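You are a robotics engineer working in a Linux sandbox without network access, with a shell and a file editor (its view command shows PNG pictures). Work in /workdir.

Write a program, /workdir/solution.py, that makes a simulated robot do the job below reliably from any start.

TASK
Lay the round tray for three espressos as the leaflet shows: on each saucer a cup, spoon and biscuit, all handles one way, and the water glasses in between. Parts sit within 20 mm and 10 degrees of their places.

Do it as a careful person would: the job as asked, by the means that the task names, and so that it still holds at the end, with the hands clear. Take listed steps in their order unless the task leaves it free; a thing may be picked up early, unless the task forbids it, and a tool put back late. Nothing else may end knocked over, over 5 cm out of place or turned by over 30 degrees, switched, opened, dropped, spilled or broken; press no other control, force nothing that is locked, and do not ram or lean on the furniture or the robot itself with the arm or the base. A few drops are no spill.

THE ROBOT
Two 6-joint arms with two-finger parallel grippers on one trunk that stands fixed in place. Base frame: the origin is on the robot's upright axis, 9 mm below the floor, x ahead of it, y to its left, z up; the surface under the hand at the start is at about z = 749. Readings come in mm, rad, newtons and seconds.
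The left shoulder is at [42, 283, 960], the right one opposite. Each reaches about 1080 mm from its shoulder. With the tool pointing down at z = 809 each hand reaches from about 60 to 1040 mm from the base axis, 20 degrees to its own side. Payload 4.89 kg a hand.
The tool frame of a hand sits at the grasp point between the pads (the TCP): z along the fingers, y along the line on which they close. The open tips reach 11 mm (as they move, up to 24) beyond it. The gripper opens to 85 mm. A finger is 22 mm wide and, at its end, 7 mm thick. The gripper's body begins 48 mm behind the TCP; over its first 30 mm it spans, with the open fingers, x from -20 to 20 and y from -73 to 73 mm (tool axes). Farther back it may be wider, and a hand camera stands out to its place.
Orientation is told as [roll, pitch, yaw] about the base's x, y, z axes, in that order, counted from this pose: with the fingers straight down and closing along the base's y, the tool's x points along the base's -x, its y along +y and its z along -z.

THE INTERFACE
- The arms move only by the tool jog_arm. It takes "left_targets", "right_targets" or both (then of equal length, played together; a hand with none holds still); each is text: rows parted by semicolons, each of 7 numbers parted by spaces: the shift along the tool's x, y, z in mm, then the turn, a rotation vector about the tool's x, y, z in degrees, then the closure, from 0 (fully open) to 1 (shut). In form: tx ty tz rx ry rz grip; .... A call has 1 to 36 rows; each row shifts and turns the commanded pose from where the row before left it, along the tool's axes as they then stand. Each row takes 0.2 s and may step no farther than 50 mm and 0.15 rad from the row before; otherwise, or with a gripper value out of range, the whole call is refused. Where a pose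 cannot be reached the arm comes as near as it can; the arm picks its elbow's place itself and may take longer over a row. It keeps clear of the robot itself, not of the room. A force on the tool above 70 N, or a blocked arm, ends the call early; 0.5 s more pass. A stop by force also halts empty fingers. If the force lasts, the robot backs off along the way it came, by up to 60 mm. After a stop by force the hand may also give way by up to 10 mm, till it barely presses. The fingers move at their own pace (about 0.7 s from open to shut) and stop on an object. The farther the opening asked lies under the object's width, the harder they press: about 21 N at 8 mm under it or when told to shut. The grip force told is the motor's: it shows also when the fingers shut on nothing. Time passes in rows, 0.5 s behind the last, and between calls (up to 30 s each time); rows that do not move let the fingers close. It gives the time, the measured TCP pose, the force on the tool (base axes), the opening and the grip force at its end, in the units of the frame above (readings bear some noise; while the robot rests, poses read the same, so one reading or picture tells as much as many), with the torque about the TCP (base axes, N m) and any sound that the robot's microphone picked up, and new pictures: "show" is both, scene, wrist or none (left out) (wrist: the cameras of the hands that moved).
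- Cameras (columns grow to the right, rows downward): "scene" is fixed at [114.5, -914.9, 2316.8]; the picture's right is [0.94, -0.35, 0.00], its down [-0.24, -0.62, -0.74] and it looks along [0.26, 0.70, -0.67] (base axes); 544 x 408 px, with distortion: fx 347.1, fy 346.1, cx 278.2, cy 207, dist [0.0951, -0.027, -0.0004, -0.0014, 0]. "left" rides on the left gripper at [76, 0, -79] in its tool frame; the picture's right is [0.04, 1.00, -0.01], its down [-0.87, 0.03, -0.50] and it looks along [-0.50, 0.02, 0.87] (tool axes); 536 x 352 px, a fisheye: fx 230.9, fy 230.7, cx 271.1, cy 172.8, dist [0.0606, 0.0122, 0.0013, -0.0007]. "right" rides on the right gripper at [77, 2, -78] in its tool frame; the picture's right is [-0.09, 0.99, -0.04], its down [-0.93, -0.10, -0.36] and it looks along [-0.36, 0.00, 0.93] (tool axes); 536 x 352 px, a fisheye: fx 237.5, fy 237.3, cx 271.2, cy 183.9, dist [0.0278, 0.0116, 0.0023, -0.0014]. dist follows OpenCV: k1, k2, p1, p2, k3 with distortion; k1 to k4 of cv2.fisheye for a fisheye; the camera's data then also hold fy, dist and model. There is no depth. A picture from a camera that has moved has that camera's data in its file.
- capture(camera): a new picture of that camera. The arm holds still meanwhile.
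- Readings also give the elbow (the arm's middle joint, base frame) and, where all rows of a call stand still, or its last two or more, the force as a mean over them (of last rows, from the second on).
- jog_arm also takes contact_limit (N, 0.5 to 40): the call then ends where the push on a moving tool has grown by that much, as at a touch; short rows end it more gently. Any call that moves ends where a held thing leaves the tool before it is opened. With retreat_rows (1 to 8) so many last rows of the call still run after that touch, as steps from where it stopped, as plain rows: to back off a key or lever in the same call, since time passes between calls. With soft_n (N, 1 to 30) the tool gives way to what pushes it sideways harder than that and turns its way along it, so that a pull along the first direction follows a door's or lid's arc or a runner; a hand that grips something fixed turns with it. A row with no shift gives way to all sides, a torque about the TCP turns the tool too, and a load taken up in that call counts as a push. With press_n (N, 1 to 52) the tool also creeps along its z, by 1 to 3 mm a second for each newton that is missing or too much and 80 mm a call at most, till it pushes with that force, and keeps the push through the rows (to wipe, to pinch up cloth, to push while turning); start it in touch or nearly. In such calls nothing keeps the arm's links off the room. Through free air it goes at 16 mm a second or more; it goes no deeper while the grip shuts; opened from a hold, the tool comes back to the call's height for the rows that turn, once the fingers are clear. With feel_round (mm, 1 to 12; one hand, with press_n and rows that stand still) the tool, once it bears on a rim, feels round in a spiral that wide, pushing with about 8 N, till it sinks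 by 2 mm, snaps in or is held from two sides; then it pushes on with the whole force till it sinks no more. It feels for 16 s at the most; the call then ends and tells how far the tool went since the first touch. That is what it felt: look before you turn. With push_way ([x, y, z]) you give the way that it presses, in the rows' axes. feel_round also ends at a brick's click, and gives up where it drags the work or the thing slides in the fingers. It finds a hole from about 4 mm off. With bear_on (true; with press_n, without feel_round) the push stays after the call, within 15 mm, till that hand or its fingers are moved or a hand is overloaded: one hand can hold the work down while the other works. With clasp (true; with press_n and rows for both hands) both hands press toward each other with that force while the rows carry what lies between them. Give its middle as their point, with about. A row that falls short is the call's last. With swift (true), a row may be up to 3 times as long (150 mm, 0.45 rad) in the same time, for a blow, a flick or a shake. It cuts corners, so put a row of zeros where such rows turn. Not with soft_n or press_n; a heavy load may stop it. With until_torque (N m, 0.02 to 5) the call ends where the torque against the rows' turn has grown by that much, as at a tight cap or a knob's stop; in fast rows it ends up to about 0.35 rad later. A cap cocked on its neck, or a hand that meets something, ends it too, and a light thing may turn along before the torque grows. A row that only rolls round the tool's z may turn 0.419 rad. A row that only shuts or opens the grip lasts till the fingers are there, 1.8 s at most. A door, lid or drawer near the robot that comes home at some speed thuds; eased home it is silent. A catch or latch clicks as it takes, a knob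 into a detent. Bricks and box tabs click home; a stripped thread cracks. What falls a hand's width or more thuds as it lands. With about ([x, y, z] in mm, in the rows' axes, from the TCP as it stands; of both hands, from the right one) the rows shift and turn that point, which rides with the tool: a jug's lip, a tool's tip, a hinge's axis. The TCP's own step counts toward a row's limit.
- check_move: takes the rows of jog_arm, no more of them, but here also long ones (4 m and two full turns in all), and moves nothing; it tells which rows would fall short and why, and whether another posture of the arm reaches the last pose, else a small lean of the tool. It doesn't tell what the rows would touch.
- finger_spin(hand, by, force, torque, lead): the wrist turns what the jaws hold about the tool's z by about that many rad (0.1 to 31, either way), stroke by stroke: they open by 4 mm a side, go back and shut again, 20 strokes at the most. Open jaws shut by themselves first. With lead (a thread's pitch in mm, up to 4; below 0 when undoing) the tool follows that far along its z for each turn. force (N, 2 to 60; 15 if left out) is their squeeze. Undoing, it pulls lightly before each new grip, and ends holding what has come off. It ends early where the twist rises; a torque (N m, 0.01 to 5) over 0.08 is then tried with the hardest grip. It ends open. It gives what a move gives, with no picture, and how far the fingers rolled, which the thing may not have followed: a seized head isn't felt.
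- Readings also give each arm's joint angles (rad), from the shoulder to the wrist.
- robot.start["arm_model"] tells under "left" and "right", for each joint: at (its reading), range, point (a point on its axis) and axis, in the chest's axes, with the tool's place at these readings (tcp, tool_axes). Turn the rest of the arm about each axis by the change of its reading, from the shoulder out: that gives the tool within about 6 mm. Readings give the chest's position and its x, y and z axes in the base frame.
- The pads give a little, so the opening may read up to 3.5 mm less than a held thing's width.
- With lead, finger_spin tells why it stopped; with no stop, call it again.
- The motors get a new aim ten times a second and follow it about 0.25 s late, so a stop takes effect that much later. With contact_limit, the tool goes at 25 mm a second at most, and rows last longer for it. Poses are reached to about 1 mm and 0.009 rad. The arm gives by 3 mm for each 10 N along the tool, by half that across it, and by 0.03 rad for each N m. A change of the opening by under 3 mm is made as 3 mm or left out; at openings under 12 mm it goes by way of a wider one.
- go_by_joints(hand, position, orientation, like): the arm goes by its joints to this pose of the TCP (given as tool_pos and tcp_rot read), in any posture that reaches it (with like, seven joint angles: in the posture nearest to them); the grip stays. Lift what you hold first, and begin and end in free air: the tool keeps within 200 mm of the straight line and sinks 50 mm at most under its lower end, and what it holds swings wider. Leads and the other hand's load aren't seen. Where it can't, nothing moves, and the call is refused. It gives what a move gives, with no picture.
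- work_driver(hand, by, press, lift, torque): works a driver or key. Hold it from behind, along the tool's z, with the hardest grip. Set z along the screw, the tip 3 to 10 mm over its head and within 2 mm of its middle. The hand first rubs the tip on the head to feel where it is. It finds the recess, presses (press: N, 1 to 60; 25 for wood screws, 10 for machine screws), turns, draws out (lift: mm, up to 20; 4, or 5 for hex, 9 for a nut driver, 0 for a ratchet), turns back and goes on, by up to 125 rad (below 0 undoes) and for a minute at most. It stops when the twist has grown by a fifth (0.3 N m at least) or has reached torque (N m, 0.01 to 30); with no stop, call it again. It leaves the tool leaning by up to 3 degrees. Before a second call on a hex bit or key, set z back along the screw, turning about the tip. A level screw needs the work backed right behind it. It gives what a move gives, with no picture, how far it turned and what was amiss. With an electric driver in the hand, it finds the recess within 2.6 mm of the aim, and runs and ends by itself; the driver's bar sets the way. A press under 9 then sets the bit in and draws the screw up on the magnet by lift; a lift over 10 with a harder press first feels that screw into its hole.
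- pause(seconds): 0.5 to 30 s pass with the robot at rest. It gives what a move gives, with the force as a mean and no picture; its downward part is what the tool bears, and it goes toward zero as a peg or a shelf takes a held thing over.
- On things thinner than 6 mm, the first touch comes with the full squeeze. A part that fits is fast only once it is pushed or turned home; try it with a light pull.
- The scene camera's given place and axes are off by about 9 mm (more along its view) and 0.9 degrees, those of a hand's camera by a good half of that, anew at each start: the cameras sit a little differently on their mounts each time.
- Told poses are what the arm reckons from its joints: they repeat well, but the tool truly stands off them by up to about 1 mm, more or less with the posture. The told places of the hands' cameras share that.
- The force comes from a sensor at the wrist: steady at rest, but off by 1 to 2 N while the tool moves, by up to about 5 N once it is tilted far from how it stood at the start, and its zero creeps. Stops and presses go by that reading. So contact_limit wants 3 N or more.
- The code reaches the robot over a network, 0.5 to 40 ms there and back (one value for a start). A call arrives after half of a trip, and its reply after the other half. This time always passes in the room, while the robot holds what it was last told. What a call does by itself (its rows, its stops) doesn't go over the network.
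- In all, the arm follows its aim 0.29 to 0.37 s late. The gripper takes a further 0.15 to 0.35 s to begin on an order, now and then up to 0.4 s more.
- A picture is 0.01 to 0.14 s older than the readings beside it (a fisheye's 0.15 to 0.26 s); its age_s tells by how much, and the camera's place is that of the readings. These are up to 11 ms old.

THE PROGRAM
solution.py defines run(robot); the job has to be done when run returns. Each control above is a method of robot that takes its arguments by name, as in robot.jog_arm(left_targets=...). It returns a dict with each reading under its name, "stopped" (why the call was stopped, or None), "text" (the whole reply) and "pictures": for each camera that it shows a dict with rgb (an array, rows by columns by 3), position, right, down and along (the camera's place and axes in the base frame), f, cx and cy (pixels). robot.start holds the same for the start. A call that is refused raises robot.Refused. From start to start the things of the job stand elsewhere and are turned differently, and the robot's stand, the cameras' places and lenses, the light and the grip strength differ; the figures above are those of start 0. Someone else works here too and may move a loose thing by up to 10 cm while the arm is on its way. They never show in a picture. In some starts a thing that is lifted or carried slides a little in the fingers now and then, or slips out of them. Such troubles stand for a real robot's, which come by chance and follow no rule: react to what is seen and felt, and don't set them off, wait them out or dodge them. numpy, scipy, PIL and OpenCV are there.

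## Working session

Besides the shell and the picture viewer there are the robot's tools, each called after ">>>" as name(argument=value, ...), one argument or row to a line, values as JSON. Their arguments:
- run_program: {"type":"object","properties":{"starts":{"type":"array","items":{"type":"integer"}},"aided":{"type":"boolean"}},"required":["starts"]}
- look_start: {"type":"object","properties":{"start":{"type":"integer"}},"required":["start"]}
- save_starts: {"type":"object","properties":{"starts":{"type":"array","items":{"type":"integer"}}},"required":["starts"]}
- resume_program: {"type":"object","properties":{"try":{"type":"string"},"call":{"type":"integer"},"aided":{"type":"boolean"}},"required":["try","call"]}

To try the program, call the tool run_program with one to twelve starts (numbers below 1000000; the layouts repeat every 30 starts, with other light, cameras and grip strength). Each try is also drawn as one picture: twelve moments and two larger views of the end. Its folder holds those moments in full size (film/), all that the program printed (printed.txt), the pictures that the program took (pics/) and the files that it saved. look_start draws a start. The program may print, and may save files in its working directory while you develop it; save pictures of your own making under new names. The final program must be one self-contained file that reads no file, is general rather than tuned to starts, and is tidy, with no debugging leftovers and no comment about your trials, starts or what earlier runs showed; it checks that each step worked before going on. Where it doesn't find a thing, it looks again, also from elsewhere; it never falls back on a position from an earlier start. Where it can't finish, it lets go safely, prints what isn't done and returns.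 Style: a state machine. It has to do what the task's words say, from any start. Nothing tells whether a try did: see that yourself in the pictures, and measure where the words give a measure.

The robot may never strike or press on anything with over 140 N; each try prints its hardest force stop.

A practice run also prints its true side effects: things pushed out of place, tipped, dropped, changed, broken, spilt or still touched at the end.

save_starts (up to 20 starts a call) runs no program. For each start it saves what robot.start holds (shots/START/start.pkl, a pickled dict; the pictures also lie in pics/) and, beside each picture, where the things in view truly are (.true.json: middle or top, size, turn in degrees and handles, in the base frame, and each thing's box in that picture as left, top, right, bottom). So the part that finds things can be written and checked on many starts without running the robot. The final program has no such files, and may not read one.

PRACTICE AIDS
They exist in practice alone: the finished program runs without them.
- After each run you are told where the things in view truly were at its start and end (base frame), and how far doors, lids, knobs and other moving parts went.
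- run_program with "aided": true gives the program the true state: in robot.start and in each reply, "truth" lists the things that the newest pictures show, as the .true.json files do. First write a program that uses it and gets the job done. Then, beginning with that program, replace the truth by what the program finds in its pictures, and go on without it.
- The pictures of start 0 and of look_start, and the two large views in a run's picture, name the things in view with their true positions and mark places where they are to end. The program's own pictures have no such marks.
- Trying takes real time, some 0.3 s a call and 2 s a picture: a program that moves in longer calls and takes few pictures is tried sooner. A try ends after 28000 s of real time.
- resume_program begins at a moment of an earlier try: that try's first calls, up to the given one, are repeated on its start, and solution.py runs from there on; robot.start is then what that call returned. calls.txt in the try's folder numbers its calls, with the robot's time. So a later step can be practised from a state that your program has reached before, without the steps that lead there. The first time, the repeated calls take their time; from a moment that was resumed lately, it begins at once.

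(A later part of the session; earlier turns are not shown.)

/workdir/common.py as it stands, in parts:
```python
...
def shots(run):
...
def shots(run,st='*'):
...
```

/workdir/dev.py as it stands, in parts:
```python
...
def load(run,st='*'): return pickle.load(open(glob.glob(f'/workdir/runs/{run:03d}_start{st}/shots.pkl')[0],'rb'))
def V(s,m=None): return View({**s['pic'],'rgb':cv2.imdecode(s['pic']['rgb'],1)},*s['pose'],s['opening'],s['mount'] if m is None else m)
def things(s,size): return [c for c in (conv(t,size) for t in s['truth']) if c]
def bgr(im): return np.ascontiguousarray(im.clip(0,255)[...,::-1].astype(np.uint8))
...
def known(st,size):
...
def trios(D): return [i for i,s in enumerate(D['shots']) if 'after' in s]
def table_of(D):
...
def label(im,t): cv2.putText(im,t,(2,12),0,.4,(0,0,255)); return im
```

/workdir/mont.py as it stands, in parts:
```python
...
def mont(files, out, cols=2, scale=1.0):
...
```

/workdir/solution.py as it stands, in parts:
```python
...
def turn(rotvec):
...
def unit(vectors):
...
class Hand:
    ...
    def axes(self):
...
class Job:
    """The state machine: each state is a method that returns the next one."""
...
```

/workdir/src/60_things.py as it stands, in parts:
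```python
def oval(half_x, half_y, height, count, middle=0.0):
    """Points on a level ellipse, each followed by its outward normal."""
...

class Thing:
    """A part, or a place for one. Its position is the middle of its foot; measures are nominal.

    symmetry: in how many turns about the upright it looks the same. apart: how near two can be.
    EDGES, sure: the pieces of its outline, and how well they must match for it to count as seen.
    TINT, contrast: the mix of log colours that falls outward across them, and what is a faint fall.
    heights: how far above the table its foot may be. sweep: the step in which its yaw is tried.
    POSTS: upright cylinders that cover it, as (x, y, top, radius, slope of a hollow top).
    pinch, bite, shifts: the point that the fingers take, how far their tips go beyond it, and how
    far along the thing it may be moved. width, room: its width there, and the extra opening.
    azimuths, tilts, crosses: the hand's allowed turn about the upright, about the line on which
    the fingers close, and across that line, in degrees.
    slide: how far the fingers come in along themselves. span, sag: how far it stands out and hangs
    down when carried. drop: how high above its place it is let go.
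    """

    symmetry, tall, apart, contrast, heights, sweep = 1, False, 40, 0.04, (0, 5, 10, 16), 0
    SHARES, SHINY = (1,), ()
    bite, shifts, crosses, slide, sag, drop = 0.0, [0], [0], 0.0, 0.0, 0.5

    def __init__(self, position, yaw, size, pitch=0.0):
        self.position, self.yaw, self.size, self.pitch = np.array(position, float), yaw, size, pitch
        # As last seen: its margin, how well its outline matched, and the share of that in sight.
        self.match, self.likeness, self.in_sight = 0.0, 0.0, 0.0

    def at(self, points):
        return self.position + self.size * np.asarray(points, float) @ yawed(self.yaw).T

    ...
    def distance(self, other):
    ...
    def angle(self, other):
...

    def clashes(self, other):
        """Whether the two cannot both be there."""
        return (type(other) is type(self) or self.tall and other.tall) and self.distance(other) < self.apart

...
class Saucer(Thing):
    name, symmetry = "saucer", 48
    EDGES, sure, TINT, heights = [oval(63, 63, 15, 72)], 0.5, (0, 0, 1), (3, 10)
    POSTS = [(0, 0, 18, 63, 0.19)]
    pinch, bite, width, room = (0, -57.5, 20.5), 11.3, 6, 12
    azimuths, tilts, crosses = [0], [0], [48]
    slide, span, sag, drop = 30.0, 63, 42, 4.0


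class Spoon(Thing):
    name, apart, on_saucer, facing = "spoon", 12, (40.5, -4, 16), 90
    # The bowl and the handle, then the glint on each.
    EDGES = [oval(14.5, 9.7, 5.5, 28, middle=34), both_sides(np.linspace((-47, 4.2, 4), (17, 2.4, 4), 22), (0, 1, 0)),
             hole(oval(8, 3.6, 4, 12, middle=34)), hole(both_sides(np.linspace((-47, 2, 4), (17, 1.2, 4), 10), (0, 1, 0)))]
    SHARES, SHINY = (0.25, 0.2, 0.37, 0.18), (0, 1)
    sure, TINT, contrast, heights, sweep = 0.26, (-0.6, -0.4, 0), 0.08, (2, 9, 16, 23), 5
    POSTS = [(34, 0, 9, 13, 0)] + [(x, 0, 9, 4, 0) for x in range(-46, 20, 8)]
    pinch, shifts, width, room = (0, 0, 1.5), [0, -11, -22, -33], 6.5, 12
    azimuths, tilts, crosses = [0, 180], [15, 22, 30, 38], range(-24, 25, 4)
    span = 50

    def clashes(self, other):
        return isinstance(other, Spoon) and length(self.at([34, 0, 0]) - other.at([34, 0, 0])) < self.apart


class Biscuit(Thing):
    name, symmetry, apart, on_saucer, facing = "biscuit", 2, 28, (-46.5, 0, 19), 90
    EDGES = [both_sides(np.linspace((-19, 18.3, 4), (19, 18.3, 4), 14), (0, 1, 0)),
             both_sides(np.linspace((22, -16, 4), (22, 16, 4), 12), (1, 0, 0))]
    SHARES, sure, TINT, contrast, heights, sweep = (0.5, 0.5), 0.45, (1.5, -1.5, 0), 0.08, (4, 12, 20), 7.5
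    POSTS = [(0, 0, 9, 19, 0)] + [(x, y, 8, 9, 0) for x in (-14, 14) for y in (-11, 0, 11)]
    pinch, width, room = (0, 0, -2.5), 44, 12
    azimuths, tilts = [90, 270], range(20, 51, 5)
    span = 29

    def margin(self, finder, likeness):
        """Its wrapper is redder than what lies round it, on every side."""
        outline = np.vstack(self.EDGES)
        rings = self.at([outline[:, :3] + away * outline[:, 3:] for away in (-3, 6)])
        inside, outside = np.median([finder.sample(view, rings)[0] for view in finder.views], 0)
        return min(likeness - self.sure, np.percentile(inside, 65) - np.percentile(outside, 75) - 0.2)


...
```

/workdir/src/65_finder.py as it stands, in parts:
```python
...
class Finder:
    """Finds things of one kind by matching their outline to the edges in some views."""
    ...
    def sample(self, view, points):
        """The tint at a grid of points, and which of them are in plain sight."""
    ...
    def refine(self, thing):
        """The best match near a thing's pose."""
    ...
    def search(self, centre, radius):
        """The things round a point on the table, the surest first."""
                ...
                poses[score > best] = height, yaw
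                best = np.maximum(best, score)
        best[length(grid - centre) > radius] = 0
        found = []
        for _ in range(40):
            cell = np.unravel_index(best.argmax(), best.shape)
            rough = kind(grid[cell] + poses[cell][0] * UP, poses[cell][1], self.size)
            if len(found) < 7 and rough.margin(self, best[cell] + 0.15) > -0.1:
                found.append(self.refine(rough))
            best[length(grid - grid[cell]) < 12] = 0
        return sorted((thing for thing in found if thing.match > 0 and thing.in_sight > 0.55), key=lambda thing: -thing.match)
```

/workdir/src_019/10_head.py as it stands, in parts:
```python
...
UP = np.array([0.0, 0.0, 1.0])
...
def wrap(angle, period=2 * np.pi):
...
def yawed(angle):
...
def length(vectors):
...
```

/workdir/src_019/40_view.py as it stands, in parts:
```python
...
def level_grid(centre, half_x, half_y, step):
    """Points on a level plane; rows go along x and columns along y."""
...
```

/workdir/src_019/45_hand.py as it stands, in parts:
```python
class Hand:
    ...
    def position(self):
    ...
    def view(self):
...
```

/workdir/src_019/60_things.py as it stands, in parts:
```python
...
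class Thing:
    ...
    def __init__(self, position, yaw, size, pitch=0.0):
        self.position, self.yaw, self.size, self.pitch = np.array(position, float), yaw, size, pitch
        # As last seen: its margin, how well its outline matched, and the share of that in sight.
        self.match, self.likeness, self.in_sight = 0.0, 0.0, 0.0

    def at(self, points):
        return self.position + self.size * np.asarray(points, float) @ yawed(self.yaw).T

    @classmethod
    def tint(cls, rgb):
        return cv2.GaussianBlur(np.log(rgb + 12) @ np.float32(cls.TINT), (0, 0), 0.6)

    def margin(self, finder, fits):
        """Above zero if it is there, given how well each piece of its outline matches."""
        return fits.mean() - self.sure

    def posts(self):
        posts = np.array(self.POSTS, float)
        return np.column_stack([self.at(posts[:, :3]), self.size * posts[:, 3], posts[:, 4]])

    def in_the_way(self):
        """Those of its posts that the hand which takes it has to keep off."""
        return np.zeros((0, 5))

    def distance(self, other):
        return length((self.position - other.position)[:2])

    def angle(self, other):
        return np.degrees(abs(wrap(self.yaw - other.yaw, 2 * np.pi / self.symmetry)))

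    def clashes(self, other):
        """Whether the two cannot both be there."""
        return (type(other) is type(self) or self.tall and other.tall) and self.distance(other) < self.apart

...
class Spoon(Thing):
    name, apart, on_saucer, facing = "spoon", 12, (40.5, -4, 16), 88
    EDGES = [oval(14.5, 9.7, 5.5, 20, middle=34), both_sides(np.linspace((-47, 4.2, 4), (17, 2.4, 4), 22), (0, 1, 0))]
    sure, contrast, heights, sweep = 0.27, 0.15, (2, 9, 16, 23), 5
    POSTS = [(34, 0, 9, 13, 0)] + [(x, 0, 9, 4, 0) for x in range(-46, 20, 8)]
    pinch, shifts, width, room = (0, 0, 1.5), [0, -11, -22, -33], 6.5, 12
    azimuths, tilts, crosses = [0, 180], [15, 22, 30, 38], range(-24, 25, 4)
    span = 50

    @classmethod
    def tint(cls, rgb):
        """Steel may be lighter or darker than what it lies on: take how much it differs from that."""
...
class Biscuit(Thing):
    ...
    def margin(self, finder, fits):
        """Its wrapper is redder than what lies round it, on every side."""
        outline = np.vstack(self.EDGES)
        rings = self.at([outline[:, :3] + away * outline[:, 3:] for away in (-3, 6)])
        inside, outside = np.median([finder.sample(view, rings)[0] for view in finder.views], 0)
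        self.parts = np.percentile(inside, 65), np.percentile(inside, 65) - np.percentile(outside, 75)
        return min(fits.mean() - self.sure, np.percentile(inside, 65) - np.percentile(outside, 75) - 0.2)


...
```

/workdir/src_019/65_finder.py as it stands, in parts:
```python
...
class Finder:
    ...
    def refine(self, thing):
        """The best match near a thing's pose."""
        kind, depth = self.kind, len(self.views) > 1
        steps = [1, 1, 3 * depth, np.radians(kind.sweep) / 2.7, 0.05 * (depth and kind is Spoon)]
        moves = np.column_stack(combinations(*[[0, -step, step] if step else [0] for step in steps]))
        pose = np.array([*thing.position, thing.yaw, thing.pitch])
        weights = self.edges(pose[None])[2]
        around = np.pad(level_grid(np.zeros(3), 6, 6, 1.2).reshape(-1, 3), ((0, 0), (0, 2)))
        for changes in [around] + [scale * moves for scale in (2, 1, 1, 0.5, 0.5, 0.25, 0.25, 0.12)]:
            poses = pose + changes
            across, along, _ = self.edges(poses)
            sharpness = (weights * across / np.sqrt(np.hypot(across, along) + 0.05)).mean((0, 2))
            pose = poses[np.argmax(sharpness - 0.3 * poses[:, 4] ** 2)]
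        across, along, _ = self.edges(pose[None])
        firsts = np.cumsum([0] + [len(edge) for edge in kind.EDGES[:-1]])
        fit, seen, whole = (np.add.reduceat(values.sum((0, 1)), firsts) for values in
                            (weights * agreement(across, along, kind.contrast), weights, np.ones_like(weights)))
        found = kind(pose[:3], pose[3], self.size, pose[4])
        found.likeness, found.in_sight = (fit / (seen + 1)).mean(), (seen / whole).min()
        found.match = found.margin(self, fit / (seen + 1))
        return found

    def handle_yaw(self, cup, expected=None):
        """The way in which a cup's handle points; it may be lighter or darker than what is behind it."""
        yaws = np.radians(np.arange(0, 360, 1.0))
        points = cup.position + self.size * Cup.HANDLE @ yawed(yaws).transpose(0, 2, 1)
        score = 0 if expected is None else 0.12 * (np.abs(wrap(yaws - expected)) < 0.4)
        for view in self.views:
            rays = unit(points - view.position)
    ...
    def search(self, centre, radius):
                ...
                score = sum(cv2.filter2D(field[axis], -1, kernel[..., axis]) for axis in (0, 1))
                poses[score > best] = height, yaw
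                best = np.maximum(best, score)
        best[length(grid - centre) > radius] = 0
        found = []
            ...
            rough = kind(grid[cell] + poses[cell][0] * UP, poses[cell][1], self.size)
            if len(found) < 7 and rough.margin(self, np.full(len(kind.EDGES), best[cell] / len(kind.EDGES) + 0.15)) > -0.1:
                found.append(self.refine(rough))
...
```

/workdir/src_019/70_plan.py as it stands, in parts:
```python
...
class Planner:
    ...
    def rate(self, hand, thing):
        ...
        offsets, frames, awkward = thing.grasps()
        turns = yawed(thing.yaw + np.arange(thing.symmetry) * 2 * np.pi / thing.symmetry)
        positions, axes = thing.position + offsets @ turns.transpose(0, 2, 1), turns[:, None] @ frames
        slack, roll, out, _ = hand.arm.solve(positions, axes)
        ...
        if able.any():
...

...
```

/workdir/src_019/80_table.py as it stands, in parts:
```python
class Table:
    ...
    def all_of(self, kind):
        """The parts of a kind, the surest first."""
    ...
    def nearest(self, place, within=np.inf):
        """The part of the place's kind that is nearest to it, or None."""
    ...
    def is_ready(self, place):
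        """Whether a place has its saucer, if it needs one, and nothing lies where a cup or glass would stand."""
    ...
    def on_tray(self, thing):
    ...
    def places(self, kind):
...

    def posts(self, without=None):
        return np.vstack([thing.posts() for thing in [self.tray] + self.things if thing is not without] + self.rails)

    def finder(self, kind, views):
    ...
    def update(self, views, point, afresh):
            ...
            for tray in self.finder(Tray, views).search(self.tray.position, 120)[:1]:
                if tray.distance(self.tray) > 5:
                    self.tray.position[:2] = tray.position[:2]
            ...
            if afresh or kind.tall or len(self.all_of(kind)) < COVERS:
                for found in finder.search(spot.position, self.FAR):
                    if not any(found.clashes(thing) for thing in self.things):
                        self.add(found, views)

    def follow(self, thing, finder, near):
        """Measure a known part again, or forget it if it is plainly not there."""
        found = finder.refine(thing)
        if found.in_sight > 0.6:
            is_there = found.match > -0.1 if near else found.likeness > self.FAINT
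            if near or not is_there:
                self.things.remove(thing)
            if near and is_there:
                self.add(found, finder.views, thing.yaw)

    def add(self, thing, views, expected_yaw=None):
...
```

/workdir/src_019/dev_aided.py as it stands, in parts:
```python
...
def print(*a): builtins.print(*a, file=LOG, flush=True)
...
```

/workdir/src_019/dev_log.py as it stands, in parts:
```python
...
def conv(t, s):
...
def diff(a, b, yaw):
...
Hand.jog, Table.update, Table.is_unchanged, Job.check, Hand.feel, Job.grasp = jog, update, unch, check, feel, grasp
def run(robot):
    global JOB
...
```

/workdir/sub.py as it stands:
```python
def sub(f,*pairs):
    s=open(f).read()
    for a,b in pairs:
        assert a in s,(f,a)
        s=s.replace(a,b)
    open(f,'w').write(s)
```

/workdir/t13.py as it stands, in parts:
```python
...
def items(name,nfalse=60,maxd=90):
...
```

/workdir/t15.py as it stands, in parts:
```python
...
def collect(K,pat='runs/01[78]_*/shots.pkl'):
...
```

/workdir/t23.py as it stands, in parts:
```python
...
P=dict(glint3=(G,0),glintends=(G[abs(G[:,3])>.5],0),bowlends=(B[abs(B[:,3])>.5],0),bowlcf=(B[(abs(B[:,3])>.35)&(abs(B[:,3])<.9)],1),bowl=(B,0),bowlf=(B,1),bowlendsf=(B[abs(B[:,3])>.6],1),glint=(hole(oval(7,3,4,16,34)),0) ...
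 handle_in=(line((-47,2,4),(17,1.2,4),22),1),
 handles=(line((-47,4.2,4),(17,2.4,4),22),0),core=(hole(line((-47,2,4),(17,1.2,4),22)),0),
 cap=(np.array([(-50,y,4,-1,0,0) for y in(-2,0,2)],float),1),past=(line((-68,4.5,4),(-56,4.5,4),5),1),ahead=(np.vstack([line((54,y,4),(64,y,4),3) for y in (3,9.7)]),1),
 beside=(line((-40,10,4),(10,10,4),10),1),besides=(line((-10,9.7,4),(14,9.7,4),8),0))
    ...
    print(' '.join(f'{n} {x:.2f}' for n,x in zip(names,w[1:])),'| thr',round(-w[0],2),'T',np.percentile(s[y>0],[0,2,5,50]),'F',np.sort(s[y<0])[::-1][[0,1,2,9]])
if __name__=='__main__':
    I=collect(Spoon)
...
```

```bash
cd /workdir && cat > t25.py <<'EOF'
from t23 import *
I=collect(Spoon); rng=np.random.default_rng(0)
VAR={'bowlf handle':0,'bowl handle':0,'bowl bowlf handle':0,'bowlf handle core':0,'bowl bowlf handle handles':0,'bowl bowlf handle handles core':0,'bowlf handles core':0}
def job(it):
    f,i,ss,size,c,T,near=it; vs=[V(s) for s in ss]; cups=[t for t in T if type(t) is Cup]; out=[]
    for t in near:
        if t.t['tilt']>17: continue
        r=np.random.default_rng(i); s=Spoon(t.position+r.normal(0,2,3),t.yaw+r.normal(0,.05),size); row=[]
        for names in VAR:
            ps=[P[n] for n in names.split()]; Spoon.EDGES=[p[0] for p in ps]; Spoon.SHINY=[j for j,p in enumerate(ps) if p[1]]; Spoon.SHARES=np.ones(len(ps))/len(ps)
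            k=Finder(Spoon,size,vs,cups).refine(s); row.append([*((k.position-t.position)@yawed(t.yaw)),np.degrees(wrap(k.yaw-t.yaw)),k.likeness,f[2]=='7'])
        out.append(row)
    return out
with Pool(2) as p: E=np.array(sum(p.map(job,[x for x in I if x[6]]),[]))
for j,n in enumerate(VAR):
    print(n)
    for m in (E[:,0,5]>0,E[:,0,5]==0): e=E[m,j]; print('   ',m.sum(),'mean',e[:,:4].mean(0),'sd',e[:,:4].std(0),'max',abs(e[:,:4]).max(0),'like',np.percentile(e[:,4],[0,10,50]))
EOF
python t25.py
```

```text
bowlf handle
    36 mean [ 0.07  0.15 -0.48  0.17] sd [1.24 1.56 3.31 1.88] max [6.23 4.28 9.83 5.3 ] like [0.34 0.44 0.52]
    42 mean [-0.51  0.18 -0.04  0.04] sd [1.09 1.17 3.08 1.22] max [2.51 2.66 7.81 2.27] like [0.36 0.43 0.52]
bowl handle
    36 mean [ 0.   -0.07 -0.42  0.16] sd [0.76 1.34 2.78 1.41] max [1.7  4.31 7.22 4.05] like [0.29 0.47 0.56]
    42 mean [-0.71  0.02 -0.15 -0.09] sd [1.61 1.09 2.76 1.16] max [6.67 2.72 7.78 2.67] like [0.32 0.44 0.54]
bowl bowlf handle
    36 mean [-0.14 -0.07  0.31  0.42] sd [0.7  1.28 2.82 1.47] max [1.4  4.07 7.19 4.29] like [0.26 0.44 0.54]
    42 mean [-0.88  0.03  0.46  0.03] sd [0.95 1.2  3.06 1.39] max [2.41 2.75 7.97 3.86] like [0.27 0.4  0.5 ]
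bowlf handle core
    36 mean [-0.2   0.28 -0.81 -0.02] sd [1.08 1.15 1.66 1.34] max [4.9  4.15 3.69 4.83] like [0.34 0.41 0.53]
    42 mean [-0.43  0.13 -0.01 -0.03] sd [1.05 0.63 1.47 0.6 ] max [2.24 1.64 3.92 1.23] like [0.4  0.49 0.55]
bowl bowlf handle handles
    36 mean [ 0.01  0.95 -1.26 -0.6 ] sd [0.76 1.79 2.   2.01] max [2.41 4.73 9.83 4.51] like [0.25 0.41 0.5 ]
    42 mean [-0.45 -0.42 -0.53  0.52] sd [0.98 2.9  1.92 3.57] max [2.86 4.46 8.22 5.53] like [0.2  0.31 0.4 ]
bowl bowlf handle handles core
    36 mean [-0.08  0.44 -0.54 -0.13] sd [0.72 1.55 2.53 1.67] max [2.06 4.76 8.67 4.29] like [0.32 0.37 0.52]
    42 mean [-0.39 -0.17  0.28  0.22] sd [1.75 1.42 2.69 1.44] max [ 8.69  4.15 11.1   4.44] like [0.19 0.25 0.44]
bowlf handles core
    36 mean [-0.17  0.75 -0.62 -0.33] sd [0.78 1.93 2.56 1.81] max [ 1.64  5.21 11.73  3.97] like [0.29 0.31 0.52]
    42 mean [ 0.74 -0.33  0.15  0.23] sd [3.11 2.36 1.34 1.12] max [12.33  5.26  2.86  2.92] like [0.14 0.22 0.44]
```

```bash
cd /workdir && cp -r src src_shiny && cp src_019/60_things.py src_019/65_finder.py src/ && cat > t25.py <<'EOF'
from t15 import *
disc=lambda n: cv2.getStructuringElement(cv2.MORPH_ELLIPSE,(n,n))
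M=lambda im,op,n: cv2.morphologyEx(im,op,disc(n)); CL,OP=cv2.MORPH_CLOSE,cv2.MORPH_OPEN
def Lg(rgb,mix=(1.5,0,-.5)): return cv2.GaussianBlur(np.log(rgb+12)@np.float32(mix),(0,0),.6)
def env(a,b,k,mix=(1.5,0,-.5),c=5):
    def f(rgb): L=Lg(rgb,mix); return M(np.tanh(k*(M(L,CL,a)-M(L,OP,b))),CL,c)
    return f
old=Spoon.tint
VAR=dict(old=old,signed=lambda r:M(-Lg(r,(1.7,0,-.7)),CL,5),e27_11=env(27,11,2),e27_9=env(27,9,2),e27_7=env(27,7,2),e27_9k1=env(27,9,1),e27_9grey=env(27,9,2,(.6,.4,0)),e27_9k3=env(27,9,3))
if not os.path.exists('v/I.pkl'):
    I=[x for x in collect(Spoon)]; J=[]
    for st in range(201,209):
        D=load(19,st); S=D['shots']; size=D['tray'][2]; tb=table_of(D); done=Counter()
        for i in trios(D):
            T=known(S[i]['before'],size); c=np.append(S[i]['target'][:2],tb.height); near=[t for t in T if t.name=='spoon' and length((t.position-c)[:2])<90]
            key=tuple(tuple(np.round(t.position[:2]/15)) for t in near),sum(o.name=='cup' and length((o.position-c)[:2])<90 for o in T)
            if near and not done[key] and len(done)<12: J.append((f'019_start{st}',i,S[i:i+3],size,c,T,near))
            if near: done[key]+=1
    pickle.dump((I,J),open('v/I.pkl','wb'))
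I,J=pickle.load(open('v/I.pkl','rb'))
def job(it):
    f,i,ss,size,c,T,near=it; vs=[V(s) for s in ss]; cups=[t for t in T if t.name=='cup']; out=[]; Fs=[]
    for g in VAR.values(): Spoon.tint=staticmethod(g); Fs.append(Finder(Spoon,size,vs,cups))
    for t in near:
        if hasattr(t,'t') and t.t['tilt']>17: continue
        r=np.random.default_rng(i); s=Spoon(t.position+r.normal(0,1,3),t.yaw+r.normal(0,.03),size); row=[]
        for F in Fs:
            k=F.refine(s); row.append([*((k.position-t.position)@yawed(t.yaw)),np.degrees(wrap(k.yaw-t.yaw)),k.likeness,int(f[2])])
        out.append(row)
    return out
def report():
    with Pool(2) as p: E=np.array(sum(p.map(job,[x for x in I+J if x[6]]),[]))
    for j,n in enumerate(VAR):
        s=n
        for r in (7,8): e=E[E[:,0,5]==r,j]; s+=f" | sd {e[:,1:4].std(0)} mx {abs(e[:,3]).max():.1f} {np.percentile(e[:,4],[0,10,50])}"
        print(s,'| 19',np.percentile(E[E[:,0,5]==9,j,4],[5,10,20,50]))
    return E
if __name__=='__main__': report()
EOF
python t25.py
```

```text
old | sd [0.72 2.18 0.9 ] mx 1.8 [0.27 0.41 0.51] | sd [0.79 1.76 0.77] mx 1.7 [0.35 0.47 0.54] | 19 [0.22 0.24 0.3  0.49]
signed | sd [0.65 1.94 0.72] mx 1.9 [0.29 0.55 0.59] | sd [2.14 3.11 2.4 ] mx 6.4 [0.12 0.22 0.42] | 19 [0.17 0.34 0.5  0.59]
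e27_11 | sd [0.64 1.94 0.7 ] mx 1.8 [0.3  0.52 0.57] | sd [0.65 2.79 0.74] mx 2.1 [0.36 0.47 0.55] | 19 [0.18 0.29 0.47 0.56]
e27_9 | sd [0.66 1.67 0.65] mx 1.6 [0.32 0.53 0.57] | sd [0.66 2.76 0.78] mx 2.1 [0.37 0.47 0.56] | 19 [0.18 0.29 0.48 0.57]
e27_7 | sd [0.65 1.9  0.68] mx 1.5 [0.32 0.53 0.59] | sd [0.63 2.71 0.76] mx 2.3 [0.36 0.45 0.56] | 19 [0.18 0.3  0.51 0.59]
e27_9k1 | sd [0.64 1.8  0.69] mx 1.7 [0.26 0.49 0.55] | sd [0.67 2.69 0.9 ] mx 2.5 [0.32 0.38 0.5 ] | 19 [0.13 0.29 0.46 0.54]
e27_9grey | sd [0.68 3.21 0.82] mx 3.2 [0.3  0.43 0.51] | sd [0.65 2.65 0.83] mx 2.1 [0.38 0.44 0.53] | 19 [0.13 0.29 0.43 0.52]
e27_9k3 | sd [0.69 2.12 0.77] mx 2.2 [0.33 0.5  0.55] | sd [0.71 2.9  0.72] mx 1.7 [0.37 0.48 0.55] | 19 [0.19 0.28 0.46 0.54]
```

```bash
cd /workdir
python - <<'EOF'
s=open('src/60_things.py').read()
a=s.index('    @classmethod\n    def tint(cls, rgb):\n        """Steel'); b=s.index('    def clashes(self, other):\n        return isinstance(other, Spoon)')
s=s[:a]+'''    @classmethod
    def tint(cls, rgb):
        """Steel may be lighter or darker than what it lies on: take how much small things stand out either way."""
        light = super().tint(rgb)
        return closed(np.tanh(2 * (closed(light, 27) + closed(-light, 7))), 5)

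    def margin(self, finder, fits):
        """Unlike other thin lines, it has a bowl that is dark all round a glint, and its handle comes to an end."""
        rings = np.array([oval(14.5 * share, 9.7 * share, 5, 20, 34)[:, :3] for share in np.linspace(0, 1, 11)])
        ends = np.array([[(x, 0, 4) for x in range(first, first + 10, 2)] for first in (-62, -46)])
        rings, ends = (self.at(points + self.pitch * points[..., :1] * UP) for points in (rings, ends))
        light = np.log([view.sample(rings)[0][..., :2].mean(-1) + 12 for view in finder.views])
        glint = np.median(light[:, :6].max((1, 2)) - np.percentile(light[:, 5:].min(1), 90, axis=1))
        ending = np.mean([np.diff(finder.sample(view, ends)[0].mean(1)) for view in finder.views])
        self.parts = *fits, glint, ending, np.mean([finder.sample(view, rings[:9])[0] for view in finder.views])
        return fits.mean() - self.sure

'''+s[b:]
s=s.replace('''    sure, contrast, heights, sweep = 0.27, 0.15,''','''    sure, TINT, contrast, heights, sweep = 0.27, (1.5, 0, -0.5), 0.15,''')
s=s.replace('''class Thing:''','''def closed(image, size):
    """An image with its valleys filled where they are narrower than so many pixels."""
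    return cv2.morphologyEx(image, cv2.MORPH_CLOSE, cv2.getStructuringElement(cv2.MORPH_ELLIPSE, (size, size)))


class Thing:''',1)
open('src/60_things.py','w').write(s)
EOF
cat > t26.py <<'EOF'
from t15 import *
I,J=pickle.load(open('v/I.pkl','rb'))
def run2(it):
    f,i,ss,size,c,T,near=it; K=Spoon; R=[]
    F=Finder(K,size,[V(s) for s in ss],[t for t in T if t.name=='cup']); got=[]; ref=F.refine
    F.refine=lambda t:(got.append(ref(t)),got[-1])[1]; F.search(c,150); got=sorted([k for k in got if k.in_sight>.55],key=lambda k:-k.match); kept=[]
    for k in got:
        if not any(k.clashes(o) or k.distance(o)<12 for o in kept): kept.append(k)
    rec=lambda l,k:R.append((l,f,i,k.match,*k.parts,length((k.position-c)[:2]),k.yaw,*k.position))
    if f[2]=='9':
        for k in kept: rec('J',k)
        return R
    for t in near:
        m=[k for k in kept if k.distance(t)<10 and k.angle(t)<15]
        if t.t['tilt']<30: rec('T' if m else 'M',m[0] if m else ref(t))
    for k in kept:
        if not any(t.name=='spoon' and (k.distance(t)<15 and k.angle(t)<20 or length(k.at([34,0,0])-t.at([34,0,0]))<14) for t in T): rec('F',k)
    return R
def show(rs,n=125):
    ims=[]
    for r in rs:
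        it=[x for x in I+J if x[:2]==r[1:3]][0]; g=level_grid(np.zeros(3),40,70,.9)[...,[1,0,2]]@yawed(r[-4]).T+r[-3:]+5*UP
        ims.append(label(bgr(V(it[2][0]).sample(g)[0]),r[0]+' '.join(f'{100*x:.0f}' for x in r[4:9])))
    mont(ims,'v/a.png',9)
if __name__=='__main__':
    with Pool(2) as p: R=sum(p.map(run2,I+J),[])
    pickle.dump(R,open('v/R.pkl','wb'))
    A={c:np.array([r[3:] for r in R if r[0]==c]).reshape(-1,11) for c in 'TMFJ'}; print({c:len(a) for c,a in A.items()}); print(A['M'][:,:6])
    for j,n in enumerate('match bowl handle glint end fill'.split()): print(n,np.percentile(A['T'][:,j],[0,2,5,10,50]),np.sort(A['F'][:,j])[::-1][[0,1,2,4,9]] if len(A['F'])>9 else A['F'][:,j])
EOF
time python t26.py
```

```text
{'T': 79, 'M': 1, 'F': 243, 'J': 405}
[[0.09 0.46 0.26 0.55 0.45 0.64]]
match [0.05 0.14 0.17 0.2  0.3 ] [0.17 0.16 0.15 0.14 0.13]
bowl [0.14 0.26 0.36 0.44 0.57] [0.38 0.33 0.33 0.33 0.32]
handle [0.37 0.39 0.45 0.47 0.59] [0.68 0.67 0.67 0.66 0.64]
glint [0.43 0.52 0.59 0.65 0.83] [0.57 0.43 0.43 0.36 0.28]
end [0.24 0.27 0.36 0.46 0.7 ] [0.55 0.54 0.5  0.41 0.28]
fill [0.63 0.67 0.71 0.74 0.89] [0.97 0.96 0.96 0.95 0.94]/workdir/src/60_things.py:7: RuntimeWarning: invalid value encountered in divide
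  return np.hstack([spokes * [half_x, half_y, 0] + [middle, 0, height], normals / length(normals)[:, None]])
/workdir/src/60_things.py:7: RuntimeWarning: invalid value encountered in divide
  return np.hstack([spokes * [half_x, half_y, 0] + [middle, 0, height], normals / length(normals)[:, None]])

real	4m21.508s
user	8m27.969s
sys	0m1.341s
```

```bash
cd /workdir && sed -i 's/for share in np.linspace(0, 1, 11)/for share in np.linspace(0.05, 1, 11)/' src/60_things.py && cat > t27.py <<'EOF'
from t26 import *
R=pickle.load(open('v/R.pkl','rb'))
def sc(r): b,h,g,e=r[4:8]; return .6*b+.4*h+.4*min(g,.6)+.3*min(e,.5)
for c in 'TF': s=np.sort([sc(r) for r in R if r[0]==c]); print(c,s[:6] if c=='T' else s[-8:])
JJ=sorted([r for r in R if r[0]=='J'],key=sc); s=np.array([sc(r) for r in JJ]); print(np.histogram(s,np.arange(.3,1.15,.05))[0])
k=np.searchsorted(s,.68); show(JJ[k-18:k+18]+sorted([r for r in R if r[0]=='F'],key=sc)[-5:]+sorted([r for r in R if r[0]=='T'],key=sc)[:4]); print(s[k-18:k+18])
EOF
python t27.py
```

```text
T [0.62 0.72 0.76 0.78 0.79 0.81]
F [0.52 0.52 0.52 0.52 0.54 0.54 0.61 0.67]
[109  79  26   8   4   6   2   4   2   9  11  10  23  41  35  10]
[0.47 0.48 0.49 0.5  0.5  0.52 0.54 0.54 0.55 0.58 0.59 0.59 0.59 0.59 0.63 0.64 0.65 0.67 0.68 0.7  0.74 0.74 0.76 0.77 0.77 0.77 0.78 0.78 0.78 0.8  0.8  0.8  0.81 0.81 0.81 0.82]
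```

View /workdir/v/a.png

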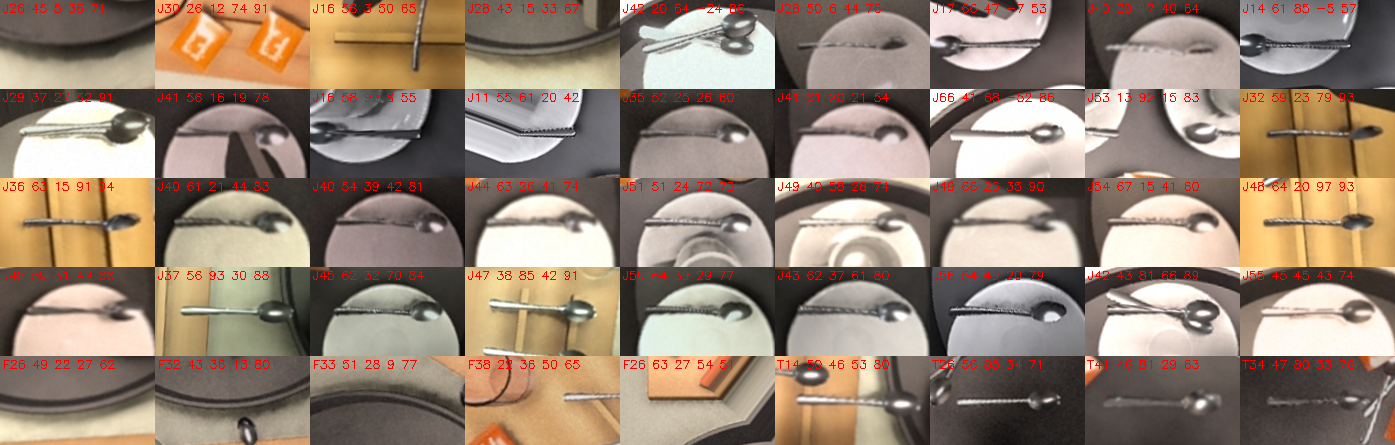

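```bash
cd /workdir && python - <<'EOF'
from sub import sub
sub('src/60_things.py',
('''        self.parts = *fits, glint, ending, np.mean([finder.sample(view, rings[:9])[0] for view in finder.views])
        return fits.mean() - self.sure
''','''        return fits @ [0.6, 0.4] + 0.4 * np.clip(glint, 0, 0.6) + 0.3 * np.clip(ending, 0, 0.5) - self.sure
'''),
("sweep = 0.27, (1.5, 0, -0.5)","sweep = 0.69, (1.5, 0, -0.5)"),
('''        self.parts = np.percentile(inside, 65), np.percentile(inside, 65) - np.percentile(outside, 75)
''',''),
('''        return isinstance(other, Spoon) and length(self.at([34, 0, 0]) - other.at([34, 0, 0])) < self.apart
''','''        bowls = length(self.at([34, 0, 0]) - other.at([34, 0, 0]))
        return isinstance(other, Spoon) and (bowls < self.apart or self.distance(other) < 30 and self.angle(other) > 165)
'''))
EOF
cat > t28.py <<'EOF'
from t15 import *
def job(f):
    D=pickle.load(open(f,'rb')); out=[]
    if not D['tray']: return out
    S=D['shots']; size=D['tray'][2]; tb=table_of(D); first=None; n=Counter()
    for i in trios(D):
        tb.things=known(S[i]['after'],size); B=known(S[i]['before'],size); c=Thing(S[i]['target'],0,1); sp=tb.all_of(Spoon)
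        if first is None and not S[i]['afresh']: first=sp[:3]
        L=[]
        if not any(tb.on_tray(t) for t in sp+[b for b in B if b.name=='spoon']) and i<52: L+=[('empty',p) for p in tb.places(Spoon) if p.distance(c)<100 and tb.is_ready(p)]
        if first and sum(tb.on_tray(t) for t in sp)==3: L+=[('vacated',p) for p in first if p.distance(c)<100]
        L+=[('cup',t) for t in B if t.name=='spoon' and t.distance(c)<100 and tb.on_tray(t) and any(o.name=='cup' and o.distance(t)<55 for o in B)]
        L=[l for l in L if n[l[0]]<6]
        if L: F=tb.finder(Spoon,[V(s) for s in S[i:i+3]])
        for l,p in L:
            k=F.refine(p); n[l]+=1; out.append((l,f[14:17],i,k.match,k.likeness,k.in_sight,p.distance(c)))
    return out
with Pool(2) as p: R=sum(p.map(job,sorted(glob.glob('runs/01[79]_*/shots.pkl'))),[])
for l in ('empty','vacated','cup'):
    A=np.array([r[3:] for r in R if r[0]==l]); print(l,len(A),*[np.percentile(A[:,j],[0,5,10,50,90,100]) for j in range(3)])
print([(r[1],r[2],np.array(r[3:])) for r in R if r[0]=='cup' and r[3]<0 or r[0]!='cup' and r[3]>-.2])
EOF
python t28.py
```

```text
empty 31 [-0.69 -0.69 -0.68 -0.67 -0.63 -0.62] [0.   0.   0.01 0.01 0.04 0.04] [1. 1. 1. 1. 1. 1.]
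vacated 12 [-0.65 -0.64 -0.62 -0.6  -0.55 -0.53] [0.03 0.04 0.05 0.07 0.09 0.1 ] [0.85 0.93 1.   1.   1.   1.  ]
cup 56 [-0.68 -0.01  0.06  0.23  0.32  0.37] [0.01 0.4  0.44 0.56 0.64 0.67] [0.22 0.57 0.61 0.79 1.   1.  ]
[('134', 150, array([-0.07,  0.4 ,  0.22, 42.09])), ('206', 176, array([-0.68,  0.01,  0.74, 39.18])), ('206', 185, array([-0.12,  0.33,  0.23, 95.75]))]
```

```bash
cd /workdir && python - <<'EOF'
from sub import sub
sub('src/60_things.py',
('''    down when carried. drop: how high above its place it is let go.
''','''    down when carried. drop: how high above its place it is let go. settle: by how many degrees it
    turns as it comes to rest. snug: how far off, in mm and degrees, it is worth laying once more.
'''),
('''    bite, shifts, crosses, slide, sag, drop = 0.0, [0], [0], 0.0, 0.0, 0.5
''','''    bite, shifts, crosses, slide, sag, drop, settle, snug = 0.0, [0], [0], 0.0, 0.0, 0.5, 0, (9, 6.5)
'''),
('''    EDGES, sure: the pieces of its outline, and how well they must match for it to count as seen.
''','''    EDGES, sure, leeway: the pieces of its outline, how well they must match for it to count as seen,
    and how much less will do where it is expected.
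'''),
("symmetry, tall, apart, contrast, heights, sweep = 1, False, 40, 0.04,","symmetry, tall, apart, leeway, contrast, heights, sweep = 1, False, 40, 0.1, 0.04,"),
("sure, TINT, contrast, heights, sweep = 0.69, ","sure, leeway, TINT, contrast, heights, sweep = 0.69, 0.25, "),
("(40.5, -4, 16), 88","(40.5, -3, 16), 90"),
("    span = 50\n","    span, settle = 50, 3.5\n"),
("    span = 29\n","    span, snug = 29, (15, 8.5)\n"),
("(-46.5, 0, 19), 90","(-45, 0, 16), 90"))
sub('src/65_finder.py',
('''        found.match = found.margin(self, fit / (seen + 1))
        return found
''','''        found.match = found.margin(self, fit / (seen + 1))
        return found

    def measure(self, thing):
        """The same, but a biscuit is almost square, so it is tried both ways."""
        turns = [0, np.pi / 2] if self.kind is Biscuit else [0]
        return max((self.refine(self.kind(thing.position, thing.yaw + angle, self.size, thing.pitch)) for angle in turns),
                   key=lambda found: found.likeness)
'''),
("found.append(self.refine(rough))","found.append(self.measure(rough))"),
("+ 0.15)) > -0.1:","+ 0.15)) > -0.12:"))
sub('src/80_table.py',
("tray.distance(self.tray) > 5:","tray.distance(self.tray) > 10:"),
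('''        found = finder.refine(thing)
        if found.in_sight > 0.6:
            is_there = found.match > -0.1 if near else found.likeness > self.FAINT
            if near or not is_there:
                self.things.remove(thing)
            if near and is_there:
                self.add(found, finder.views, thing.yaw)
''','''        found = finder.measure(thing)
        if found.in_sight > 0.6 and (near or found.likeness < self.FAINT):
            self.things.remove(thing)
            if near and thing.sweep:
                turned = finder.search(np.append(thing.position[:2], self.height), 15)
                found = max([found, *filter(self.is_new, turned)], key=lambda rival: rival.likeness)
            if near and found.match > -thing.leeway:
                self.add(found, finder.views, thing.yaw)

    def is_new(self, found):
        return not any(found.clashes(thing) for thing in self.things)
'''),
('''                for found in finder.search(spot.position, self.FAR):
                    if not any(found.clashes(thing) for thing in self.things):
                        self.add(found, views)
''','''                for found in filter(self.is_new, finder.search(spot.position, self.FAR)):
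                    self.add(found, views)
'''),
('''    def posts(self, without=None):''','''    def lean(self, thing):
        """How a flat thing is tilted by the saucer that it lies on, if there is one."""
        for saucer in self.all_of(Saucer):
            if not thing.bite and 25 < thing.distance(saucer) < 58:
                return turn(Saucer.SLOPE * unit(np.cross(thing.position - saucer.position, UP)))
        return np.eye(3)

    def posts(self, without=None):'''))
sub('src/60_things.py',("    POSTS = [(0, 0, 18, 63, 0.19)]","    SLOPE = 0.19\n    POSTS = [(0, 0, 18, 63, SLOPE)]"))
sub('src/70_plan.py',
('''        turns = yawed(thing.yaw + np.arange(thing.symmetry) * 2 * np.pi / thing.symmetry)
''','''        yaw = thing.yaw if thing is self.thing else thing.yaw - np.radians(thing.settle)
        turns = self.table.lean(thing) @ yawed(yaw + np.arange(thing.symmetry) * 2 * np.pi / thing.symmetry)
'''))
sub('src/dev_log.py',('''def run(robot):''','''_let = Job.let_go
def let_go(self):
    p = self.plan and self.plan.place
    if self.loaded and 'truth' in self.robot.start and not p.bite:
        r = self.robot.capture(camera=self.hand.side)
        t = min((c for c in (conv(t, p.size) for t in r['truth']) if type(c) is type(p)), key=p.distance, default=None)
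        if t: print('   inhand', p.name, diff(t, p, self.table.tray.yaw), 'tilt', t.t['tilt'], 'tool', 57 * self.hand.axes[:, 2] @ yawed(self.table.tray.yaw)[:, :2])
    return _let(self)
Job.let_go = let_go
def run(robot):'''))
EOF
cat > src/dev_redo.py <<'EOF'


SEQ = [(Saucer, i) for i in range(3)] + [(k, i) for _ in range(3) for k in (Spoon, Biscuit) for i in range(3)]
def next_place(self):
    t = self.table
    if len(SEQ) == 21:
        Biscuit.pinch = (0, 0, [-2.5, 0.5][int(t.size * 1000) % 2]); print('pinch', Biscuit.pinch)
    again = self.slot and not t.nearest(self.place, 20) and self.tries[self.slot] < 7
    if not again:
        if not SEQ: return self.finish
        self.slot = SEQ.pop(0)
    self.place = t.places(self.slot[0])[self.slot[1]]
    return self.choose_part
Job.next_place = next_place
EOF
cat build.sh; ./build.sh src/dev_log.py src/dev_redo.py; tail -3 solution.py
```

```text
#!/bin/bash
cd /workdir; cat src/[0-9]*.py $1 > solution.py; python -m py_compile solution.py
    t = JOB.table
    print('END cpu', round(time.process_time()), 'heading', t and round(np.degrees(t.tray.yaw), 1))
    pickle.dump(dict(shots=SHOTS, tray=t and (t.tray.position, t.tray.yaw, t.size), mounts={h.side: h.mount for h in JOB.hands}, end=t and state_of(t)), open('shots.pkl', 'wb'))
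```

```bash
cd /workdir && sed -i 's/\$1/"$@"/' build.sh && ./build.sh src/dev_log.py src/dev_redo.py; tail -2 solution.py
```

```text
    return self.choose_part
Job.next_place = next_place
```

>>> run_program(
  starts=[202,203,206,207],
  aided=true,
)

```text
start 202: the program ran to its end; ended at 1167 s after 601 calls; force stops 0; side effects: none; picture: runs/020_start202/film.png
truly, at the start (base frame, mm): round bar tray middle [815.0, 102.0, 751.0], turned -84.0 degrees; small saucer middle [669.0, 491.0, 757.0], turned -21.0 degrees; demitasse cup middle [1016.0, -146.0, 775.0], turned -132.0 degrees; demitasse spoon middle [781.0, -182.0, 762.0], turned 89.0 degrees; wrapped ginger biscuit middle [779.0, -294.0, 762.0], turned -91.0 degrees; small water glass middle [931.0, -134.0, 785.0], turned -30.0 degrees; small saucer middle [782.0, 377.0, 757.0], turned -135.0 degrees; demitasse cup middle [1013.0, -225.0, 775.0], turned -50.0 degrees; demitasse spoon middle [821.0, -183.0, 762.0], turned 89.0 degrees; wrapped ginger biscuit middle [833.0, -295.0, 762.0], turned -91.0 degrees; small water glass middle [917.0, -222.0, 785.0], turned -156.0 degrees; small saucer middle [876.0, 504.0, 757.0], turned -172.0 degrees; demitasse cup middle [1011.0, -308.0, 775.0], turned 20.0 degrees; demitasse spoon middle [853.0, -200.0, 760.0], turned 79.0 degrees; wrapped ginger biscuit middle [887.0, -296.0, 762.0], turned -91.0 degrees; small water glass middle [884.0, 365.0, 785.0], turned 54.0 degrees
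truly, at the end (base frame, mm): round bar tray middle [815.0, 102.0, 751.0], turned -84.0 degrees; small saucer middle [763.0, 176.0, 752.0], turned -44.0 degrees; demitasse cup middle [1016.0, -146.0, 775.0], turned -132.0 degrees; demitasse spoon middle [896.0, 114.0, 761.0], turned 123.0 degrees; wrapped ginger biscuit middle [719.0, 171.0, 762.0], turned -85.0 degrees; small water glass middle [931.0, -134.0, 785.0], turned -30.0 degrees; small saucer middle [907.0, 110.0, 752.0], turned -127.0 degrees; demitasse cup middle [1013.0, -225.0, 775.0], turned -50.0 degrees; demitasse spoon middle [801.0, 176.0, 765.0], turned 92.0 degrees; wrapped ginger biscuit middle [869.0, 111.0, 761.0], turned -54.0 degrees; small water glass middle [917.0, -222.0, 785.0], turned -156.0 degrees; small saucer middle [776.0, 18.0, 752.0], turned -165.0 degrees; demitasse cup middle [1011.0, -308.0, 775.0], turned 20.0 degrees; demitasse spoon middle [790.0, 6.0, 762.0], turned 109.0 degrees; wrapped ginger biscuit middle [744.0, 7.0, 761.0], turned -102.0 degrees; small water glass middle [884.0, 365.0, 785.0], turned 54.0 degrees

start 203: the program ran to its end; ended at 1089 s after 585 calls; force stops 0; side effects: none; picture: runs/020_start203/film.png
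truly, at the start (base frame, mm): round bar tray middle [786.0, 97.0, 761.0], turned -60.0 degrees; small saucer middle [603.0, 449.0, 766.0], turned 12.0 degrees; demitasse cup middle [1042.0, -114.0, 785.0], turned -33.0 degrees; demitasse spoon middle [778.0, -199.0, 769.0], turned 97.0 degrees; wrapped ginger biscuit middle [802.0, -321.0, 770.0], turned -82.0 degrees; small water glass middle [921.0, -133.0, 795.0], turned -23.0 degrees; small saucer middle [714.0, 358.0, 766.0], turned -21.0 degrees; demitasse cup middle [1054.0, -213.0, 785.0], turned -47.0 degrees; demitasse spoon middle [823.0, -219.0, 766.0], turned 88.0 degrees; wrapped ginger biscuit middle [860.0, -312.0, 770.0], turned 122.0 degrees; small water glass middle [939.0, -236.0, 795.0], turned 75.0 degrees; small saucer middle [796.0, 483.0, 766.0], turned 12.0 degrees; demitasse cup middle [1038.0, -281.0, 785.0], turned 117.0 degrees; demitasse spoon middle [864.0, -213.0, 766.0], turned 94.0 degrees; wrapped ginger biscuit middle [929.0, -310.0, 770.0], turned 128.0 degrees; small water glass middle [844.0, 389.0, 796.0], turned -174.0 degrees
truly, at the end (base frame, mm): round bar tray middle [786.0, 97.0, 761.0], turned -60.0 degrees; small saucer middle [881.0, 116.0, 762.0], turned -5.0 degrees; demitasse cup middle [1043.0, -114.0, 785.0], turned -33.0 degrees; demitasse spoon middle [865.0, 107.0, 772.0], turned 94.0 degrees; wrapped ginger biscuit middle [681.0, 160.0, 772.0], turned -79.0 degrees; small water glass middle [922.0, -135.0, 795.0], turned -23.0 degrees; small saucer middle [723.0, 170.0, 762.0], turned -14.0 degrees; demitasse cup middle [1055.0, -213.0, 785.0], turned -46.0 degrees; demitasse spoon middle [739.0, 167.0, 772.0], turned 95.0 degrees; wrapped ginger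 biscuit middle [842.0, 106.0, 771.0], turned 94.0 degrees; small water glass middle [940.0, -237.0, 795.0], turned 76.0 degrees; small saucer middle [754.0, 7.0, 762.0], turned 22.0 degrees; demitasse cup middle [1039.0, -281.0, 785.0], turned 118.0 degrees; demitasse spoon middle [767.0, 5.0, 771.0], turned 98.0 degrees; wrapped ginger biscuit middle [711.0, -2.0, 772.0], turned 102.0 degrees; small water glass middle [844.0, 389.0, 796.0], turned -174.0 degrees

start 206: the program ran to its end; ended at 1095 s after 573 calls; force stops 0; side effects: none; picture: runs/020_start206/film.png
truly, at the start (base frame, mm): round bar tray middle [825.0, 69.0, 748.0], turned -74.0 degrees; small saucer middle [658.0, 430.0, 754.0], turned 108.0 degrees; demitasse cup middle [1037.0, -174.0, 772.0], turned -42.0 degrees; demitasse spoon middle [790.0, -247.0, 757.0], turned 90.0 degrees; wrapped ginger biscuit middle [788.0, -356.0, 758.0], turned 93.0 degrees; small water glass middle [928.0, -195.0, 782.0], turned -175.0 degrees; small saucer middle [759.0, 327.0, 754.0], turned 31.0 degrees; demitasse cup middle [1046.0, -272.0, 772.0], turned -52.0 degrees; demitasse spoon middle [824.0, -240.0, 757.0], turned 93.0 degrees; wrapped ginger biscuit middle [846.0, -353.0, 758.0], turned 93.0 degrees; small water glass middle [924.0, -271.0, 782.0], turned 99.0 degrees; small saucer middle [824.0, 482.0, 754.0], turned 32.0 degrees; demitasse cup middle [1061.0, -360.0, 772.0], turned -47.0 degrees; demitasse spoon middle [867.0, -237.0, 757.0], turned 93.0 degrees; wrapped ginger biscuit middle [904.0, -349.0, 758.0], turned 93.0 degrees; small water glass middle [867.0, 353.0, 782.0], turned -53.0 degrees
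truly, at the end (base frame, mm): round bar tray middle [825.0, 69.0, 748.0], turned -74.0 degrees; small saucer middle [917.0, 81.0, 749.0], turned 85.0 degrees; demitasse cup middle [1037.0, -174.0, 772.0], turned -42.0 degrees; demitasse spoon middle [827.0, -14.0, 762.0], turned 91.0 degrees; wrapped ginger biscuit middle [729.0, 142.0, 759.0], turned 96.0 degrees; small water glass middle [969.0, -211.0, 782.0], turned -176.0 degrees; small saucer middle [772.0, 146.0, 749.0], turned 40.0 degrees; demitasse cup middle [1046.0, -272.0, 772.0], turned -52.0 degrees; demitasse spoon middle [940.0, 76.0, 759.0], turned 110.0 degrees; wrapped ginger biscuit middle [881.0, 82.0, 758.0], turned 111.0 degrees; small water glass middle [924.0, -271.0, 782.0], turned 99.0 degrees; small saucer middle [787.0, -16.0, 749.0], turned 38.0 degrees; demitasse cup middle [1061.0, -360.0, 772.0], turned -47.0 degrees; demitasse spoon middle [809.0, 144.0, 761.0], turned 95.0 degrees; wrapped ginger biscuit middle [743.0, -21.0, 759.0], turned 96.0 degrees; small water glass middle [867.0, 353.0, 782.0], turned -53.0 degrees

start 207: the program ran to its end; ended at 1088 s after 580 calls; force stops 0; side effects: none; picture: runs/020_start207/film.png
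truly, at the start (base frame, mm): round bar tray middle [816.0, -44.0, 754.0], turned -94.0 degrees; small saucer middle [730.0, 329.0, 761.0], turned -57.0 degrees; demitasse cup middle [928.0, -284.0, 779.0], turned -148.0 degrees; demitasse spoon middle [685.0, -334.0, 764.0], turned 97.0 degrees; wrapped ginger biscuit middle [689.0, -458.0, 765.0], turned 92.0 degrees; small water glass middle [835.0, -285.0, 790.0], turned -140.0 degrees; small saucer middle [834.0, 221.0, 761.0], turned 106.0 degrees; demitasse cup middle [956.0, -371.0, 779.0], turned -27.0 degrees; demitasse spoon middle [724.0, -337.0, 764.0], turned 91.0 degrees; wrapped ginger biscuit middle [749.0, -456.0, 765.0], turned 92.0 degrees; small water glass middle [865.0, -353.0, 790.0], turned -128.0 degrees; small saucer middle [924.0, 339.0, 761.0], turned -89.0 degrees; demitasse cup middle [956.0, -451.0, 779.0], turned 110.0 degrees; demitasse spoon middle [767.0, -337.0, 764.0], turned 85.0 degrees; wrapped ginger biscuit middle [808.0, -454.0, 765.0], turned 92.0 degrees; small water glass middle [958.0, 238.0, 790.0], turned 162.0 degrees
truly, at the end (base frame, mm): round bar tray middle [816.0, -44.0, 754.0], turned -94.0 degrees; small saucer middle [782.0, 46.0, 756.0], turned -72.0 degrees; demitasse cup middle [928.0, -284.0, 779.0], turned -148.0 degrees; demitasse spoon middle [797.0, -130.0, 769.0], turned 77.0 degrees; wrapped ginger biscuit middle [709.0, -113.0, 766.0], turned 80.0 degrees; small water glass middle [835.0, -285.0, 790.0], turned -140.0 degrees; small saucer middle [755.0, -121.0, 756.0], turned 59.0 degrees; demitasse cup middle [956.0, -371.0, 779.0], turned -27.0 degrees; demitasse spoon middle [805.0, 38.0, 766.0], turned 89.0 degrees; wrapped ginger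 biscuit middle [736.0, 53.0, 766.0], turned 81.0 degrees; small water glass middle [865.0, -353.0, 790.0], turned -128.0 degrees; small saucer middle [912.0, -59.0, 756.0], turned -103.0 degrees; demitasse cup middle [956.0, -451.0, 779.0], turned 110.0 degrees; demitasse spoon middle [954.0, -68.0, 769.0], turned 77.0 degrees; wrapped ginger biscuit middle [867.0, -52.0, 765.0], turned 81.0 degrees; small water glass middle [958.0, 238.0, 790.0], turned 162.0 degrees
```

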